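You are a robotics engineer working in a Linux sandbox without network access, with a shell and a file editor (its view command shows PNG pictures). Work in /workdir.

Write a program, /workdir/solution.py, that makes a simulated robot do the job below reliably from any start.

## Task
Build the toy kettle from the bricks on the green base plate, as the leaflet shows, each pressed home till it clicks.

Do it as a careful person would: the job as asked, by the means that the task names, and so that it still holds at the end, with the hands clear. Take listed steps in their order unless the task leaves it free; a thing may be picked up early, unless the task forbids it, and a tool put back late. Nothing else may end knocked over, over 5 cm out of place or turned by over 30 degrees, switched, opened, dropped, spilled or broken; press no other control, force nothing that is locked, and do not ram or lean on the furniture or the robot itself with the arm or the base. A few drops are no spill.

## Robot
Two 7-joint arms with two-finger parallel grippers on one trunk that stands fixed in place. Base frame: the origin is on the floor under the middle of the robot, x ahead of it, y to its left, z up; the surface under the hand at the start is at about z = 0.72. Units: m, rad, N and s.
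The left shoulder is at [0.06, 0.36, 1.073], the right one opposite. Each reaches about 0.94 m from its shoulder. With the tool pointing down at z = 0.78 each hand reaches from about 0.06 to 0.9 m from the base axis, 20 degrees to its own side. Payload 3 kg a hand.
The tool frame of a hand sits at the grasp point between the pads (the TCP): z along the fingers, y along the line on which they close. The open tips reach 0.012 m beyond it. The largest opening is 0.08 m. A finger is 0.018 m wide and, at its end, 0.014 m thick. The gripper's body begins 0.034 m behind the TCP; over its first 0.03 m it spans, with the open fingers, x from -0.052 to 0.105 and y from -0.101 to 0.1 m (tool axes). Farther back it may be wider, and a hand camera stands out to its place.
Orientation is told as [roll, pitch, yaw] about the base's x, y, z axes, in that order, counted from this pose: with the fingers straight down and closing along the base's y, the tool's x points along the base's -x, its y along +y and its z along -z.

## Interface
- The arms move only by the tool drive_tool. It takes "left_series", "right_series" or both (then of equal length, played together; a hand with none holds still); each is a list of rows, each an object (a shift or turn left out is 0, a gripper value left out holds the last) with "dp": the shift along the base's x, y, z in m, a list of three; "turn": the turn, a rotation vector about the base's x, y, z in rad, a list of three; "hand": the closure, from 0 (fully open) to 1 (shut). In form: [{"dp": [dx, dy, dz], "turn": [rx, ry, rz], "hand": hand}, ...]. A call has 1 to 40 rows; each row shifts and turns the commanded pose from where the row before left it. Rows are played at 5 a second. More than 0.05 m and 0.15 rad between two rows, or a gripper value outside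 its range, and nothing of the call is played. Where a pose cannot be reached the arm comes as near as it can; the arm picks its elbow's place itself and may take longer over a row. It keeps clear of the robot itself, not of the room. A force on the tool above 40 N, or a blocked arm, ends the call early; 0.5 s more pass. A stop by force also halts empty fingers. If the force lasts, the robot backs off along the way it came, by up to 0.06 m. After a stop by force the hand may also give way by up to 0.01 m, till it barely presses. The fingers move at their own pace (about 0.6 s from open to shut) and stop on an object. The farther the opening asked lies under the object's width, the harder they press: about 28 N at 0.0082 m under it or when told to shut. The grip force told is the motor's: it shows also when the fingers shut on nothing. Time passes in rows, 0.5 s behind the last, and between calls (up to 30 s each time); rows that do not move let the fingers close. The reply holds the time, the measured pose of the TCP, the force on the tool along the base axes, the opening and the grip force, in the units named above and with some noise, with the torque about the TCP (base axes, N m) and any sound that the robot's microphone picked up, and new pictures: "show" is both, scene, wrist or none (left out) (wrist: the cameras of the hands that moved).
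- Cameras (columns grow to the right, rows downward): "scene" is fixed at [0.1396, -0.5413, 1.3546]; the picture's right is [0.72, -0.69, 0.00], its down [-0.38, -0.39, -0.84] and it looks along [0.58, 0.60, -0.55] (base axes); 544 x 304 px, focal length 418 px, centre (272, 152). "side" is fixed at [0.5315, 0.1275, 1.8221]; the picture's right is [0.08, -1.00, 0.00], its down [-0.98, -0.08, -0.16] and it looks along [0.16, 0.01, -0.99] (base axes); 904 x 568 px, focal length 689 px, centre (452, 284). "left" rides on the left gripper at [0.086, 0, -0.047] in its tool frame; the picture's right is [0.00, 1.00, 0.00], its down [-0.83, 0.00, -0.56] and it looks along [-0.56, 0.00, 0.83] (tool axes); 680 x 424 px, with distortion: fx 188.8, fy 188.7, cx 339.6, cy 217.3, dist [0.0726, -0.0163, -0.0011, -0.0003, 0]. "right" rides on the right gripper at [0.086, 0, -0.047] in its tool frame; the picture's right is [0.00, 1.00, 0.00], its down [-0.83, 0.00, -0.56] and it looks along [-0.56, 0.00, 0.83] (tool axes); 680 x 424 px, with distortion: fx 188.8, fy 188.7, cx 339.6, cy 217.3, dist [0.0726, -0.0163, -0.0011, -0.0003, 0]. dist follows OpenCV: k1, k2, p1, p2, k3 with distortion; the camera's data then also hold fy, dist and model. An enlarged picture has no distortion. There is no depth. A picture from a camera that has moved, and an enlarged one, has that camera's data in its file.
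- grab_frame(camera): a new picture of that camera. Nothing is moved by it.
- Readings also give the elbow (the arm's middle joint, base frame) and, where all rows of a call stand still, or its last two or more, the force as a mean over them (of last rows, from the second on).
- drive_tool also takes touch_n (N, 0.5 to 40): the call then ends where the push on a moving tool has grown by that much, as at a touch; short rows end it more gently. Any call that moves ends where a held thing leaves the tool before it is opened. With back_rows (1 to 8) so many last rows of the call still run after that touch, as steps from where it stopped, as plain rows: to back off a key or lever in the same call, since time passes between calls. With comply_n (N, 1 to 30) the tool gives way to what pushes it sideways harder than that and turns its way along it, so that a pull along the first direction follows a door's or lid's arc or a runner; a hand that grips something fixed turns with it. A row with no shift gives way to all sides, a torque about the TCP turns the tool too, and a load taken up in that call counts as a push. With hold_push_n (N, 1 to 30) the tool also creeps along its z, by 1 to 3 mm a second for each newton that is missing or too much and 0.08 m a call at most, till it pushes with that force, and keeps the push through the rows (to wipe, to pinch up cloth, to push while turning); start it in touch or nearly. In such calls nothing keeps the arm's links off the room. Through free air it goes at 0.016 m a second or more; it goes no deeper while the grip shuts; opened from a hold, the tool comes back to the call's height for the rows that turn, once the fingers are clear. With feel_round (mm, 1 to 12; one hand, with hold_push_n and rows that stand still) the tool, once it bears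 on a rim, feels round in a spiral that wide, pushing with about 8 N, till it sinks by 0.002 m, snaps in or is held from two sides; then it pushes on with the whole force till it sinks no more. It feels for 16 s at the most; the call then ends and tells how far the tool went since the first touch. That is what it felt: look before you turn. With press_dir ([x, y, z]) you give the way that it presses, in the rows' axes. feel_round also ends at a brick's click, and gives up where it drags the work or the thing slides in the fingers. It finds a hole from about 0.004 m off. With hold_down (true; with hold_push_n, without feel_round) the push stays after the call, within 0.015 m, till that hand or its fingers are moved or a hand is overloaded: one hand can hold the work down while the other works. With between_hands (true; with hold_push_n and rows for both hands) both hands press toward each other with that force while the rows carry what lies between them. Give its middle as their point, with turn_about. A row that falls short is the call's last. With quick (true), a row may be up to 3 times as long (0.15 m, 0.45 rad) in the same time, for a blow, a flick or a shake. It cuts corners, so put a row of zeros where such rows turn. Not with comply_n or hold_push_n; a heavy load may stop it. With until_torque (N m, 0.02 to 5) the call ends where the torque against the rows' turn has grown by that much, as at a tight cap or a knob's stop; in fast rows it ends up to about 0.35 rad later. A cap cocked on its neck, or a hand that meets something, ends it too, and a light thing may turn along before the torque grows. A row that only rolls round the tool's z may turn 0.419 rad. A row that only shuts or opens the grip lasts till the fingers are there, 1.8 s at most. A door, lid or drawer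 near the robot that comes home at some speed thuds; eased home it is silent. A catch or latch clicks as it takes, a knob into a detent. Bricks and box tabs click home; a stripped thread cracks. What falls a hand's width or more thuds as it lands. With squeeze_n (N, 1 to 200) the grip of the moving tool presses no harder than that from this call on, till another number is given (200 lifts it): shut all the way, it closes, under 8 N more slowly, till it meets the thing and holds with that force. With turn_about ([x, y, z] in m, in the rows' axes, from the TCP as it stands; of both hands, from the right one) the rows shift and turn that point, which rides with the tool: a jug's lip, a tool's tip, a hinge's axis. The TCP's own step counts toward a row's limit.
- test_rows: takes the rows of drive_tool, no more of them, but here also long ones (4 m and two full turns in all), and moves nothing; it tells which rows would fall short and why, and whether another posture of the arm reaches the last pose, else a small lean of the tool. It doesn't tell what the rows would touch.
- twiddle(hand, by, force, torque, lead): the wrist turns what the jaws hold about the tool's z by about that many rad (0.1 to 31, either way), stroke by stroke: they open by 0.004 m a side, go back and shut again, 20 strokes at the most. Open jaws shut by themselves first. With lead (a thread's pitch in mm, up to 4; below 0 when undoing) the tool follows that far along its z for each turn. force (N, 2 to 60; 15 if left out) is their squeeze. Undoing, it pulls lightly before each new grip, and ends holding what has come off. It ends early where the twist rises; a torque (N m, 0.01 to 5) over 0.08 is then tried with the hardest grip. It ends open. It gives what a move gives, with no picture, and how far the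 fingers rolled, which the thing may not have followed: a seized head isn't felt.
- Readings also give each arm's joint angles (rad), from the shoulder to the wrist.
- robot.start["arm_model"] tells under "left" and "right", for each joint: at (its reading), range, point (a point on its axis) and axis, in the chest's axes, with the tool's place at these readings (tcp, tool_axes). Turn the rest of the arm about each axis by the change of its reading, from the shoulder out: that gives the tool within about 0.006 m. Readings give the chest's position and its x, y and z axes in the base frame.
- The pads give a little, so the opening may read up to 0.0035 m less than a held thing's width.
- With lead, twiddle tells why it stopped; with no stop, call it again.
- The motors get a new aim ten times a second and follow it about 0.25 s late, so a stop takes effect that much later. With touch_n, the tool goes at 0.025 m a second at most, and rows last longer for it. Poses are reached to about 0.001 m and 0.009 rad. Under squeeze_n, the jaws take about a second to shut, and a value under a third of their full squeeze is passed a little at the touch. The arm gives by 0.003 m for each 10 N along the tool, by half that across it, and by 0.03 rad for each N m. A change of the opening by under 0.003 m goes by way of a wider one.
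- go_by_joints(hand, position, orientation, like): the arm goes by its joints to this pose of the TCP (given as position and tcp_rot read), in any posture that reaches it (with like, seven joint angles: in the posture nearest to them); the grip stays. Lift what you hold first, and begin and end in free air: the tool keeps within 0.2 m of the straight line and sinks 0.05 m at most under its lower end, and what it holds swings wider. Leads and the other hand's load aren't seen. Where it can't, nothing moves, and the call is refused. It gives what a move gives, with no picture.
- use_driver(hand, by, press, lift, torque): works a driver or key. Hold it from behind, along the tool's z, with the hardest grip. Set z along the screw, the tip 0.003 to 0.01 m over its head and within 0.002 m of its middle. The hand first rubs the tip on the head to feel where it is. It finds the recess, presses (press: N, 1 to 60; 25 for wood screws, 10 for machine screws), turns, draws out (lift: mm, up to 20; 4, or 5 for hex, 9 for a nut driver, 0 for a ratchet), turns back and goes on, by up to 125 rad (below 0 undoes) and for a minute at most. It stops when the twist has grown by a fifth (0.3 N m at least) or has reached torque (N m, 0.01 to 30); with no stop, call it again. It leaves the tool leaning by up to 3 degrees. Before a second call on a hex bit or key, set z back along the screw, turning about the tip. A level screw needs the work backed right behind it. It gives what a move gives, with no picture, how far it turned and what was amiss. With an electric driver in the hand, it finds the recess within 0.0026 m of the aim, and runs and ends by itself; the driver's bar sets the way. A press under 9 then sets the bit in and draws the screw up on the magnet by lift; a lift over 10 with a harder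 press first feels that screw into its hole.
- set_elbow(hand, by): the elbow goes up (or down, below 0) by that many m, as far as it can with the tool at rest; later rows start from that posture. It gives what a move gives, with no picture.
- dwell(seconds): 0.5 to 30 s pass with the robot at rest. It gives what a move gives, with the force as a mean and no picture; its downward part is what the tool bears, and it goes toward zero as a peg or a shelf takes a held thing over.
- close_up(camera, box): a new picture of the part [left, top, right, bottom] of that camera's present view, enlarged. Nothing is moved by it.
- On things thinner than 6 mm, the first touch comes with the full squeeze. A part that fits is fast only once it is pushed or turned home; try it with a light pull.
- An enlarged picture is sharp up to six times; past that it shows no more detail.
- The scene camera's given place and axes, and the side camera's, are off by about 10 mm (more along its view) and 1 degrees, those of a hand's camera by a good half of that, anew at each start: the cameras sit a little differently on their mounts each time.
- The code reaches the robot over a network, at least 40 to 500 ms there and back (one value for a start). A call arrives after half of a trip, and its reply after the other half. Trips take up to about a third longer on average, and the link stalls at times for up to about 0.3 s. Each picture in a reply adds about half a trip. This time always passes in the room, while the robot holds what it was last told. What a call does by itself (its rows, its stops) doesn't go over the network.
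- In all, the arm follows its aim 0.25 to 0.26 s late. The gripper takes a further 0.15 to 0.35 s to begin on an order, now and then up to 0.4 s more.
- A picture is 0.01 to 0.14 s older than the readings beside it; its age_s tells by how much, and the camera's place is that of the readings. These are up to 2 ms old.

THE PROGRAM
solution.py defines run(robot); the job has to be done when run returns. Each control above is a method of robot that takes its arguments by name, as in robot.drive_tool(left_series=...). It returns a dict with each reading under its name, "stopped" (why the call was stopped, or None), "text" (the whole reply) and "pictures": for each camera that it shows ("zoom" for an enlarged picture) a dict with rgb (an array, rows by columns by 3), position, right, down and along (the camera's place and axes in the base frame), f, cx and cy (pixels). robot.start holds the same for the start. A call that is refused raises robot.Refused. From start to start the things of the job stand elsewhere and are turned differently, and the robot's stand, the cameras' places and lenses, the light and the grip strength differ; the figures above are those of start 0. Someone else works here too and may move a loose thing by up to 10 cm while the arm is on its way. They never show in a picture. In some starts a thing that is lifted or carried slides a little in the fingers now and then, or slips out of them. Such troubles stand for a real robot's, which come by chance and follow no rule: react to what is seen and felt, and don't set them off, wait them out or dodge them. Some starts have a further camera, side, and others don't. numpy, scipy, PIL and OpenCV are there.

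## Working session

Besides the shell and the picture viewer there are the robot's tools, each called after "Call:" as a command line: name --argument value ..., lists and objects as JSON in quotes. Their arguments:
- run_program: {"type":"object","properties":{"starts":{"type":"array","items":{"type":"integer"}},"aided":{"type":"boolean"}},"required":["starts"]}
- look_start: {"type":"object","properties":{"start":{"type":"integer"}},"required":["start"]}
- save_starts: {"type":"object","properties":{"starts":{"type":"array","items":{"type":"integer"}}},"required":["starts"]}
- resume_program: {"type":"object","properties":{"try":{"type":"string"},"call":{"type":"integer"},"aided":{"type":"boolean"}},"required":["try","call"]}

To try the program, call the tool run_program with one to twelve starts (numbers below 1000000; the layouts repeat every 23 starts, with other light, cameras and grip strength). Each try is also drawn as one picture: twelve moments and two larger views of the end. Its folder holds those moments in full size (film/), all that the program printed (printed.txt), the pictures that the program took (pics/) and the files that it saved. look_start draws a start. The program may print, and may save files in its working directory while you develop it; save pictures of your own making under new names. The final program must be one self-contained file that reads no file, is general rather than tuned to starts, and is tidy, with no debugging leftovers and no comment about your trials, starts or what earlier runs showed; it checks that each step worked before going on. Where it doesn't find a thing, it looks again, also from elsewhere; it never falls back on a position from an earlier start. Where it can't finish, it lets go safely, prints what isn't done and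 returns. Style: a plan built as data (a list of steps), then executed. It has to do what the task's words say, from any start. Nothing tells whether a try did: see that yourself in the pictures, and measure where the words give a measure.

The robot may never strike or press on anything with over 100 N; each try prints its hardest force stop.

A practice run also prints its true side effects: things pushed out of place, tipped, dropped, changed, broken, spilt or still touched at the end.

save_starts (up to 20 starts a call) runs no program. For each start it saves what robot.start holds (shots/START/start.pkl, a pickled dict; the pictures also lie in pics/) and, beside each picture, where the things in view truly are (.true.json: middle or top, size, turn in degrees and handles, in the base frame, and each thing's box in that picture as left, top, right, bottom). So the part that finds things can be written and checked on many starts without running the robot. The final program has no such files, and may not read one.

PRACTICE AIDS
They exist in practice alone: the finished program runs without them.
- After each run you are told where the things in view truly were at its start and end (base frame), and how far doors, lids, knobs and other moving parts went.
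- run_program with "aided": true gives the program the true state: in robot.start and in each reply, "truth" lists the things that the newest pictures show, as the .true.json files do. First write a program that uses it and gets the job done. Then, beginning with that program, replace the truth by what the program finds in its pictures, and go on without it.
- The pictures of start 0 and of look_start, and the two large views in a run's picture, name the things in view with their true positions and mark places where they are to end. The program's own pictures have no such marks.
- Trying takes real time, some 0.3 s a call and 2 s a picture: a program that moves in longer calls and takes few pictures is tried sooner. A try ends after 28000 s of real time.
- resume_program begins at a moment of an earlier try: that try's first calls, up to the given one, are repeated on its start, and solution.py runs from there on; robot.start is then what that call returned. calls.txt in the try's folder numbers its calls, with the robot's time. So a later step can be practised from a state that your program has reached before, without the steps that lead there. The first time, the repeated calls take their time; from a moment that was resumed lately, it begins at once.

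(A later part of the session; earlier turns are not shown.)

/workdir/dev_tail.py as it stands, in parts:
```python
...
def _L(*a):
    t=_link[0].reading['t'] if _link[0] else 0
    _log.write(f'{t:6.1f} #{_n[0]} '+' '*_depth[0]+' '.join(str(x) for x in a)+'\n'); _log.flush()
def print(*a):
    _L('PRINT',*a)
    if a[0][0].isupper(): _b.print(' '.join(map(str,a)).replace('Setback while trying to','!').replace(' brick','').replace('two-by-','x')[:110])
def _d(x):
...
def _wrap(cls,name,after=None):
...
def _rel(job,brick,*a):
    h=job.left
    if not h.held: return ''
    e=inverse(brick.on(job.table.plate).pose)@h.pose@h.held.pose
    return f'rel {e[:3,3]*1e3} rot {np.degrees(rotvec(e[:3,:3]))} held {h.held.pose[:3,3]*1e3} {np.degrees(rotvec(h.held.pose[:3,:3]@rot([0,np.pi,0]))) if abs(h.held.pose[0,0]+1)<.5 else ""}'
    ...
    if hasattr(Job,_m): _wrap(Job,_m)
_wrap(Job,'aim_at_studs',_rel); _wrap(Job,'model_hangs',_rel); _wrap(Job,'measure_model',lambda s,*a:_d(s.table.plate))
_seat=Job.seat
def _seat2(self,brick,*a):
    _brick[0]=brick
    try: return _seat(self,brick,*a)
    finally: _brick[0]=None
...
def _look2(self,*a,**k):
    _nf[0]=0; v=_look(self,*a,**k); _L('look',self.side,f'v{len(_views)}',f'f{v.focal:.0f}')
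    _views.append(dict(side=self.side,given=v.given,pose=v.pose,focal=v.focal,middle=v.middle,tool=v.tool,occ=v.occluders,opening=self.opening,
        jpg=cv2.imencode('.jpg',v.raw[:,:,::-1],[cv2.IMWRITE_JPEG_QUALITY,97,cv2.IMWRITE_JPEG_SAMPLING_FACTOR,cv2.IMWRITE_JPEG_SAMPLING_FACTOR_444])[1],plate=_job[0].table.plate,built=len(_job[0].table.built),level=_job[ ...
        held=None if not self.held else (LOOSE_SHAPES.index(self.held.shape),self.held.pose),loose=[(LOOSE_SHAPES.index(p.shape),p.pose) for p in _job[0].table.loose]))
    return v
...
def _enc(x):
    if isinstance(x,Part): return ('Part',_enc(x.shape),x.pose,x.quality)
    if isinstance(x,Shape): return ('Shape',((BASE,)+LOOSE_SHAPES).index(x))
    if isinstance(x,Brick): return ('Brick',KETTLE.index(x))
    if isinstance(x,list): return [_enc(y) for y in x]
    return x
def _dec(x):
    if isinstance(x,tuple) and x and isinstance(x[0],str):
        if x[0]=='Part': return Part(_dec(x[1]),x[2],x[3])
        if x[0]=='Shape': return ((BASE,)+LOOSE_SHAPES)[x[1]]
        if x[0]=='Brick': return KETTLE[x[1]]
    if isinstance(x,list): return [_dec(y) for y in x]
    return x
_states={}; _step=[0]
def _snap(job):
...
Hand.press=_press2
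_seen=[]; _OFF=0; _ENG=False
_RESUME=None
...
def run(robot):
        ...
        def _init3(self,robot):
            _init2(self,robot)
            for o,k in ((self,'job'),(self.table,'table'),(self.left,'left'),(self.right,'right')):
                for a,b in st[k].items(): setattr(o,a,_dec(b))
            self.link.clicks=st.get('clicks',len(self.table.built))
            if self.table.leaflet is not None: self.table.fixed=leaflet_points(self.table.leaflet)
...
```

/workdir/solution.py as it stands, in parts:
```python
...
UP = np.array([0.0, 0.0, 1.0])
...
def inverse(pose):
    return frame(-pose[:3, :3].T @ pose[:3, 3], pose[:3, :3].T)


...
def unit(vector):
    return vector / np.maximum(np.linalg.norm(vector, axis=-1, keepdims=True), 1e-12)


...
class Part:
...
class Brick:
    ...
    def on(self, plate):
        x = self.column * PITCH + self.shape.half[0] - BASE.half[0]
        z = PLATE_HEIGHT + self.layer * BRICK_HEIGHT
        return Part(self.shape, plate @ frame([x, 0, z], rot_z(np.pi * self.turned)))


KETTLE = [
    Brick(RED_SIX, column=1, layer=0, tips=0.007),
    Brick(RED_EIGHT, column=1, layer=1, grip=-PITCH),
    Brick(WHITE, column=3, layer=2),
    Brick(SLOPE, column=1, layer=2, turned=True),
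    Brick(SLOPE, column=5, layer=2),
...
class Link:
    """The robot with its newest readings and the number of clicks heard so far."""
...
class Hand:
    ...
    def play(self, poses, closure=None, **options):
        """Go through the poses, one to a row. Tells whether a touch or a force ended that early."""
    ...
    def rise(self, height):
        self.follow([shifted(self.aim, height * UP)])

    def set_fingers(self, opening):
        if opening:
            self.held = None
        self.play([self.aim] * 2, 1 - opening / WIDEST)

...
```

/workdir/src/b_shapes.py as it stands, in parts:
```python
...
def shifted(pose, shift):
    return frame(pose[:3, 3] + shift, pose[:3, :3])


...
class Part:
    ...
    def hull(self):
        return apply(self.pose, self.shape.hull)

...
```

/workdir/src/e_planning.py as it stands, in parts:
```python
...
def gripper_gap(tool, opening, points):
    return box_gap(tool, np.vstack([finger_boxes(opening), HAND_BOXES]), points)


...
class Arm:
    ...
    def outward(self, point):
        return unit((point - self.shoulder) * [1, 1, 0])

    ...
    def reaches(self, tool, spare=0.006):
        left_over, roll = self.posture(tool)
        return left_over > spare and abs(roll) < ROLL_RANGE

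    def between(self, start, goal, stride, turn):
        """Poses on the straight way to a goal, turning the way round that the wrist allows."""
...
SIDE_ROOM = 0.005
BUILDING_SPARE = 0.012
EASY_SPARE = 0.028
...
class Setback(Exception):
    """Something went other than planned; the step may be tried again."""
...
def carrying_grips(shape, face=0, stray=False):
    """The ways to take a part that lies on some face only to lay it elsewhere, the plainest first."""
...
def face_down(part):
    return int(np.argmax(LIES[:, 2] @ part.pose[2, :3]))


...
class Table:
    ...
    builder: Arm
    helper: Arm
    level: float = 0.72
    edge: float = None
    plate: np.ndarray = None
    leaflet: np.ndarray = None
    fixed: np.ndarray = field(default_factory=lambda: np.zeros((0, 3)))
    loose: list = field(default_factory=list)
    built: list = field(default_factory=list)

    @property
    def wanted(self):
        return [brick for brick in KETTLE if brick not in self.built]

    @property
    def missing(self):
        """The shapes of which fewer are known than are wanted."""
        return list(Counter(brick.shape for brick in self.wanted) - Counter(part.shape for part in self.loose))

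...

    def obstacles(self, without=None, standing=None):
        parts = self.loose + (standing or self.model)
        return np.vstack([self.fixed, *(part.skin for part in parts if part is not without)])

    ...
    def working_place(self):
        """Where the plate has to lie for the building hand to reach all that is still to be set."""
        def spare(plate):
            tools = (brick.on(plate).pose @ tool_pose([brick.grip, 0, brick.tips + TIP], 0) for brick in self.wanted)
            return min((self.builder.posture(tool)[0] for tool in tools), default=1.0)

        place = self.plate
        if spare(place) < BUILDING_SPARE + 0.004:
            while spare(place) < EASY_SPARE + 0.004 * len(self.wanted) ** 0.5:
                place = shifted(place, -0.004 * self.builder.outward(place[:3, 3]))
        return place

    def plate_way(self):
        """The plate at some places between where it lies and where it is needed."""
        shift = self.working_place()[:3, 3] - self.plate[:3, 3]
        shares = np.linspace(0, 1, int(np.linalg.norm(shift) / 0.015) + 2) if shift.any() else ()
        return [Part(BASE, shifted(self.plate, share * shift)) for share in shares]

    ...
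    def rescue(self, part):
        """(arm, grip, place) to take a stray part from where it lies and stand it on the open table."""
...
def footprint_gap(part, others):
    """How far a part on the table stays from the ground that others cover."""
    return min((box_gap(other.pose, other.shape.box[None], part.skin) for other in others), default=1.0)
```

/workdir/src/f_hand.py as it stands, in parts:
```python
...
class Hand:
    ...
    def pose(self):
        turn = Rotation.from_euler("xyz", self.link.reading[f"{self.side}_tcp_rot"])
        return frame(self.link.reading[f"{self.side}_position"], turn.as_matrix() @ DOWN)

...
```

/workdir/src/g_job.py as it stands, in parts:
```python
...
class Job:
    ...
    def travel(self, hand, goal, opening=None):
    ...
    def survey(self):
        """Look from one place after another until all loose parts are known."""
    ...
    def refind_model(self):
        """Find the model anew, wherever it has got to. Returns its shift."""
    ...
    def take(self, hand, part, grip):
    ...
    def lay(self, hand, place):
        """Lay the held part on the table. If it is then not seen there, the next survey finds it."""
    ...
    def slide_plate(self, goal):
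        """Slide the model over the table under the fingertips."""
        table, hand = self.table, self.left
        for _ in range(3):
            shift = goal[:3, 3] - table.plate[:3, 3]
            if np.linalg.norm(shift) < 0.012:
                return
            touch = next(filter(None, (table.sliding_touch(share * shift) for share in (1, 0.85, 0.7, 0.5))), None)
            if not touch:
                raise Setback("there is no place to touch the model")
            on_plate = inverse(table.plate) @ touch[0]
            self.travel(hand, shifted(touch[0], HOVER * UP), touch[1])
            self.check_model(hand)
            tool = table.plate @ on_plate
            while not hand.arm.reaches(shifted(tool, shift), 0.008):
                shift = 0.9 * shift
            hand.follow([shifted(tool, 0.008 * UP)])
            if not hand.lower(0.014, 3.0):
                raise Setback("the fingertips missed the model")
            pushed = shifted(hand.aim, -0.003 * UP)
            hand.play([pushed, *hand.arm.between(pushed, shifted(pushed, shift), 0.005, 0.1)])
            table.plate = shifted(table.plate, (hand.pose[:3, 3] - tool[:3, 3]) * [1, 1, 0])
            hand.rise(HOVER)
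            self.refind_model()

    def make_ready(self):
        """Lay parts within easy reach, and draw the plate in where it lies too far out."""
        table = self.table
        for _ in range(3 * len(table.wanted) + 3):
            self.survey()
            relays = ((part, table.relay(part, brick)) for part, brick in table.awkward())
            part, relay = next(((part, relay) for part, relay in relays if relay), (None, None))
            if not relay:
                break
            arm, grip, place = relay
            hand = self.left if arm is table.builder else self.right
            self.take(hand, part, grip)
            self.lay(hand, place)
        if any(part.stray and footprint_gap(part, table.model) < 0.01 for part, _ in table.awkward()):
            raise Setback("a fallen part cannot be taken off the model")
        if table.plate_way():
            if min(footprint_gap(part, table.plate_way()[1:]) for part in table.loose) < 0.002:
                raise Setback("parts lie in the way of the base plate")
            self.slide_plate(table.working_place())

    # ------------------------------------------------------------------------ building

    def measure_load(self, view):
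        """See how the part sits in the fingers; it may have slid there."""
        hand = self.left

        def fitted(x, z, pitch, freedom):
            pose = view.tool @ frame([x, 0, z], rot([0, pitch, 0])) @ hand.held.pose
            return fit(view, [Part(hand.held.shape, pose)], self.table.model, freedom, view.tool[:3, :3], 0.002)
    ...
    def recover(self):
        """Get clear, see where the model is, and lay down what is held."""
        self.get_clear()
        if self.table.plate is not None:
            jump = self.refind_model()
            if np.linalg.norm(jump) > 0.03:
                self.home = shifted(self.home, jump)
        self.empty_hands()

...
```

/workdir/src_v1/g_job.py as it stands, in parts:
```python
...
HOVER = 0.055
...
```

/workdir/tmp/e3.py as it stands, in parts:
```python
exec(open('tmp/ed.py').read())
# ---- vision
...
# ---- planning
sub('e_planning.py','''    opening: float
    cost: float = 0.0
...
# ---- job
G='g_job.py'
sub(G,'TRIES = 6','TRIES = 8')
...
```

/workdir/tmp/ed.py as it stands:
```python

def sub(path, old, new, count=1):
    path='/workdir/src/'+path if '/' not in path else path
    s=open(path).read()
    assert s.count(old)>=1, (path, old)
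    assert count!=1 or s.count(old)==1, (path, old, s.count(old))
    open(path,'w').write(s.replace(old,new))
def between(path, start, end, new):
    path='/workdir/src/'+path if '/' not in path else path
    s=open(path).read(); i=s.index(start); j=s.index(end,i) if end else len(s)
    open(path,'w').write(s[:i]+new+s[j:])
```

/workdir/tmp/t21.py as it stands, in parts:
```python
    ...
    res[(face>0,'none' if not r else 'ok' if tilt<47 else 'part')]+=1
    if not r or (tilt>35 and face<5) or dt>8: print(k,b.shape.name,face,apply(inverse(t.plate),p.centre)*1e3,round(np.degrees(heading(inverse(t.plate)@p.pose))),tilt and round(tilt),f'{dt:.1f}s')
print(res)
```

```bash
cd /workdir && cat > tmp/t22.py <<'P'
src=open('/workdir/tmp/t21.py').read()
src=src.replace("    if not r or (tilt","""    if not r:
        why=Counter(); ob=t.obstacles(p); mod=np.vstack([q.skin for q in t.model])
        for g in carrying_grips(p.shape,face_down(p),True):
            tool=p.pose@g.before
            if gripper_gap(tool,g.opening,mod)<0.001: why['model']+=1
            elif not any(a.reaches(tool) for a in (t.builder,t.helper)): why['reach']+=1
            elif gripper_gap(tool,g.opening,t.fixed)<0.001: why['leaflet']+=1
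            elif gripper_gap(tool,g.opening,ob)<0.001: why['loose']+=1
            else: why['other']+=1
        print('   ',dict(why),p.centre)
    if not r or 0 and (tilt""")
exec(src)
P
timeout 550 python tmp/t22.py 0 120
```

```text
    {'model': 819, 'reach': 141} [0.82 0.13 0.74]
9 yellow two-by-two plate 0 [-7.67 66.34 16.  ] -42 None 0.3s
    {'model': 811, 'reach': 149} [0.82 0.04 0.73]
9 yellow two-by-two plate 0 [31.27 78.99  5.5 ] 158 None 0.2s
    {'model': 1246, 'reach': 194} [0.79 0.08 0.74]
8 blue one-by-two brick 4 [-4.3  48.99 18.5 ] -85 None 0.8s
    {'model': 1696, 'reach': 224} [0.78 0.06 0.75]
10 blue arch brick 2 [28.4  51.19 26.6 ] -94 None 1.0s
    {'model': 891, 'reach': 69} [0.81 0.04 0.73]
9 yellow two-by-two plate 0 [-0.19 70.52  5.5 ] 50 None 0.2s
    {'model': 1802, 'reach': 310} [0.8  0.1  0.74]
10 blue arch brick 0 [25.19 58.6  22.4 ] 17 None 0.8s
    {'reach': 240, 'model': 720} [0.82 0.05 0.74]
5 yellow two-by-two plate 0 [68.18 37.93 16.  ] 68 None 0.2s
Counter({(False, 'ok'): 37, 'direct': 35, (True, 'part'): 24, (True, 'ok'): 17, (False, 'none'): 5, (True, 'none'): 2})
```

```bash
cd /workdir && cat > tmp/e4.py <<'P'
exec(open('tmp/ed.py').read())
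G='g_job.py'
sub('e_planning.py','''        if spare(place) < BUILDING_SPARE + 0.004:
            while spare(place) < EASY_SPARE + 0.004 * len(self.wanted) ** 0.5:
                place = shifted(place, -0.004 * self.builder.outward(place[:3, 3]))
        return place
''','''        if spare(place) < BUILDING_SPARE + self.extra_spare:
            while (spare(place) < EASY_SPARE + self.extra_spare + 0.004 * len(self.wanted) ** 0.5
                   and place[0, 3] > self.edge + 0.075):
                place = shifted(place, -0.004 * self.builder.outward(place[:3, 3]))
        return place if np.linalg.norm(place - self.plate) > 0.013 else self.plate
''')
sub('e_planning.py','BUILDING_SPARE = 0.012','BUILDING_SPARE = 0.016')
sub('e_planning.py','''    built: list = field(default_factory=list)
''','''    built: list = field(default_factory=list)
    extra_spare: float = 0.0
''')
between(G,'    def make_ready(self','    # ------------------------------------------------------------------------ building','''    def make_ready(self):
        """Lay parts within easy reach, and draw the plate in where it lies too far out."""
        table = self.table
        for _ in range(3 * len(table.wanted) + 6):
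            self.survey()
            awkward = table.awkward()
            relays = ((part, table.relay(part, brick)) for part, brick in awkward)
            part, relay = next(((part, relay) for part, relay in relays if relay), (None, None))
            if relay:
                arm, grip, place = relay
                hand = self.left if arm is table.builder else self.right
                self.take(hand, part, grip)
                self.lay(hand, place)
            elif table.plate_way():
                standing = [part for part in table.loose if not part.stray]
                if any(footprint_gap(part, table.plate_way()[1:]) < 0.002 for part in standing):
                    raise Setback("parts lie in the way of the base plate")
                self.slide_plate(table.working_place())
                table.loose = standing
            elif any(part.stray and footprint_gap(part, table.model) < 0.06 for part, _ in awkward):
                table.extra_spare += 0.04
                if table.extra_spare > 0.13:
                    raise Setback("a part that fell by the model cannot be reached")
            else:
                return
        raise Setback("the parts do not get within reach")

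''')
P
python tmp/e4.py && cat > tmp/t22.py <<'P'
src=open('/workdir/tmp/t21.py').read()
src=src.replace("    if not r or (tilt","""    if not r:
        for e in (.04,.08,.12):
            t.extra_spare=e; w=t.working_place(); d=w[:3,3]-t.plate[:3,3]; t.plate=w
            t.loose=[q for q in t.loose if q is p or footprint_gap(q,t.model)>0.01]
            if p.hull[:,2].min()>0.724: p.pose=shifted(p.pose,d)
            r2=t.rescue(p); print('   ',e,w[:2,3],r2 is not None)
            if r2: break
    if not r or 0 and (tilt""")
exec(src)
P
timeout 550 python tmp/t22.py 0 120
```

```text
    0.04 [0.72 0.13] False
    0.08 [0.69 0.14] True
9 yellow two-by-two plate 0 [-7.67 66.34 16.  ] -42 None 0.3s
    0.04 [0.71 0.09] True
9 yellow two-by-two plate 0 [ 45.95 111.86   5.5 ] 158 None 0.2s
    0.04 [0.71 0.09] True
8 blue one-by-two brick 4 [-4.3  48.99 18.5 ] -85 None 0.8s
    0.04 [0.72 0.07] False
    0.08 [0.7  0.08] True
10 blue arch brick 2 [28.4  51.19 26.6 ] -94 None 0.9s
    0.04 [0.71 0.07] True
9 yellow two-by-two plate 0 [  7.82 101.51   5.5 ] 50 None 0.2s
    0.04 [0.74 0.11] False
    0.08 [0.72 0.12] True
10 blue arch brick 0 [25.19 58.6  22.4 ] 17 None 0.8s
    0.04 [0.7  0.12] True
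5 yellow two-by-two plate 0 [68.18 37.93 16.  ] 68 None 0.2s
Counter({(False, 'ok'): 37, 'direct': 35, (True, 'part'): 24, (True, 'ok'): 17, (False, 'none'): 5, (True, 'none'): 2})
```

```bash
cd /workdir && cat > tmp/e5.py <<'P'
exec(open('tmp/ed.py').read())
G='g_job.py'
sub(G,'''                standing = [part for part in table.loose if not part.stray]
                if any(footprint_gap(part, table.plate_way()[1:]) < 0.002 for part in standing):
                    raise Setback("parts lie in the way of the base plate")
                self.slide_plate(table.working_place())
                table.loose = standing
''','''                if any(footprint_gap(part, table.plate_way()[1:]) < 0.002 for part in table.loose if not part.stray):
                    raise Setback("parts lie in the way of the base plate")
                self.slide_plate(table.working_place())
''')
sub(G,'''            hand.rise(HOVER)
            self.refind_model()
''','''            table.forget_strays()
            hand.rise(HOVER)
            self.refind_model()
''')
sub(G,'''            jump = self.refind_model()
''','''            jump = self.refind_model()
            if np.linalg.norm(jump) > 0.002:
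                self.table.forget_strays()
''')
sub('e_planning.py','''    def obstacles(self''','''    def forget_strays(self):
        self.loose = [part for part in self.loose if not part.stray]

    def obstacles(self''')
D='/workdir/dev_tail.py'
sub(D,"_wrap(Job,'aim_at_studs',_rel); ","_wrap(Job,'aim_at',lambda j,*a:_rel(j,_brick[0])); _wrap(Job,'search_fallen'); _wrap(Job,'suspect_places'); ")
sub(D,'''    _brick[0]=brick
    try:''','''    if _DROP and brick not in _dropped:
        _dropped.append(brick)
        if not _rng: _rng.append(np.random.default_rng(int(abs(self.table.level)*1e9)%100000))
        g=_rng[0]
        if g.random()<_DROP:
            t=self.table; h=self.left; top=max(p.hull[:,2].max() for p in t.model)-brick.on(t.plate).pose[2,3]
            goal=shifted(brick.on(t.plate).pose,UP*(top+0.024))@inverse(h.held.pose)
            way=unit((goal[:3,3]-h.aim[:3,3])*[1,1,0]); d=g.choice([0,0.008,0.018,0.03,0.05,0.07])
            self.travel(h,shifted(goal,-way*(d+0.03))); n=KETTLE.index(brick); print(f'Drop {n} {d}'); h.held=None
            h.play([shifted(goal,-way*(d+0.03-0.01*i)) for i in (1,2,3,3,3)],0.2); h.set_fingers(0.001)
            raise Setback('dropped')
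    _brick[0]=brick
    try:''')
sub(D,'_seen=[]; _OFF=0; _ENG=False','''_seen=[]; _OFF=0; _ENG=False; _DROP=0; _dropped=[]; _rng=[]; _truth=[None]
_listen=Link.listen
def _listen2(self,reply):
    _listen(self,reply)
    if reply.get('pictures') and reply.get('truth'): _truth[0]=reply['truth']
Link.listen=_listen2
_fs=find_stray
def find_stray(views,shape,*a):
    t=_time.process_time(); r=_fs(views,shape,*a); tr=_truth[0] or []; tr=tr['things'] if isinstance(tr,dict) else tr
    odd=[(x['name'][:16],x['centre'],x['yaw'],x['tilt']) for x in tr if x['name'][:3]==shape.name[:3]]
    _L('STRAY',shape.name,f'v{len(_views)-len(views)}..{len(_views)-1}',f'{_time.process_time()-t:.0f}s',None if not r else f'{r.centre*1e3} face {face_down(r)} tilt {np.degrees(np.arccos(r.pose[2,2])):.0f} q{r.quality:.2f} e{r.evidence:.0f}',odd)
    return r''')
sub(D,"if a[0][0].isupper(): _b.print","if a[0][0].isupper() and not (_DROP and (a[0].startswith('Drop') or 'dropped' in a[0])): _b.print")
sub(D,"            self.link.clicks=st.get(","            _dropped.extend(KETTLE); self.link.clicks=st.get(")
sub(D,"    if isinstance(x,list): return [_enc(y) for y in x]\n","    if isinstance(x,list): return [_enc(y) for y in x]\n    if isinstance(x,dict): return {_enc(k):v for k,v in x.items()}\n")
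sub(D,"    if isinstance(x,list): return [_dec(y) for y in x]\n","    if isinstance(x,list): return [_dec(y) for y in x]\n    if isinstance(x,dict): return {_dec(k):v for k,v in x.items()}\n")
sub(D,"('Part',_enc(x.shape),x.pose,x.quality)","('Part',_enc(x.shape),x.pose,x.quality,x.evidence,x.stray)")
sub(D,"Part(_dec(x[1]),x[2],x[3])","Part(_dec(x[1]),*x[2:])")
sub(D,"side=self.side,given","truth=_truth[0],side=self.side,given")
P
python tmp/e5.py && ./build.sh && sed -i 's/_DROP=0;/_DROP=0.45;/' solution.py && python -m pyflakes solution.py 2>/dev/null | head; python - <<'P'
import symtable,builtins,ast
src=open('/workdir/solution.py').read(); t=symtable.symtable(src,'s','exec'); g={s.get_name() for s in t.get_symbols() if s.is_assigned() or s.is_imported() or s.is_namespace()}
def walk(x):
    for s in x.get_symbols():
        if s.is_global() and s.is_referenced() and s.get_name() not in g and not hasattr(builtins,s.get_name()): print('undefined',x.get_name(),s.get_name())
    for c in x.get_children(): walk(c)
walk(t)
P
python -c "import solution"
```

```text
(no output)
```

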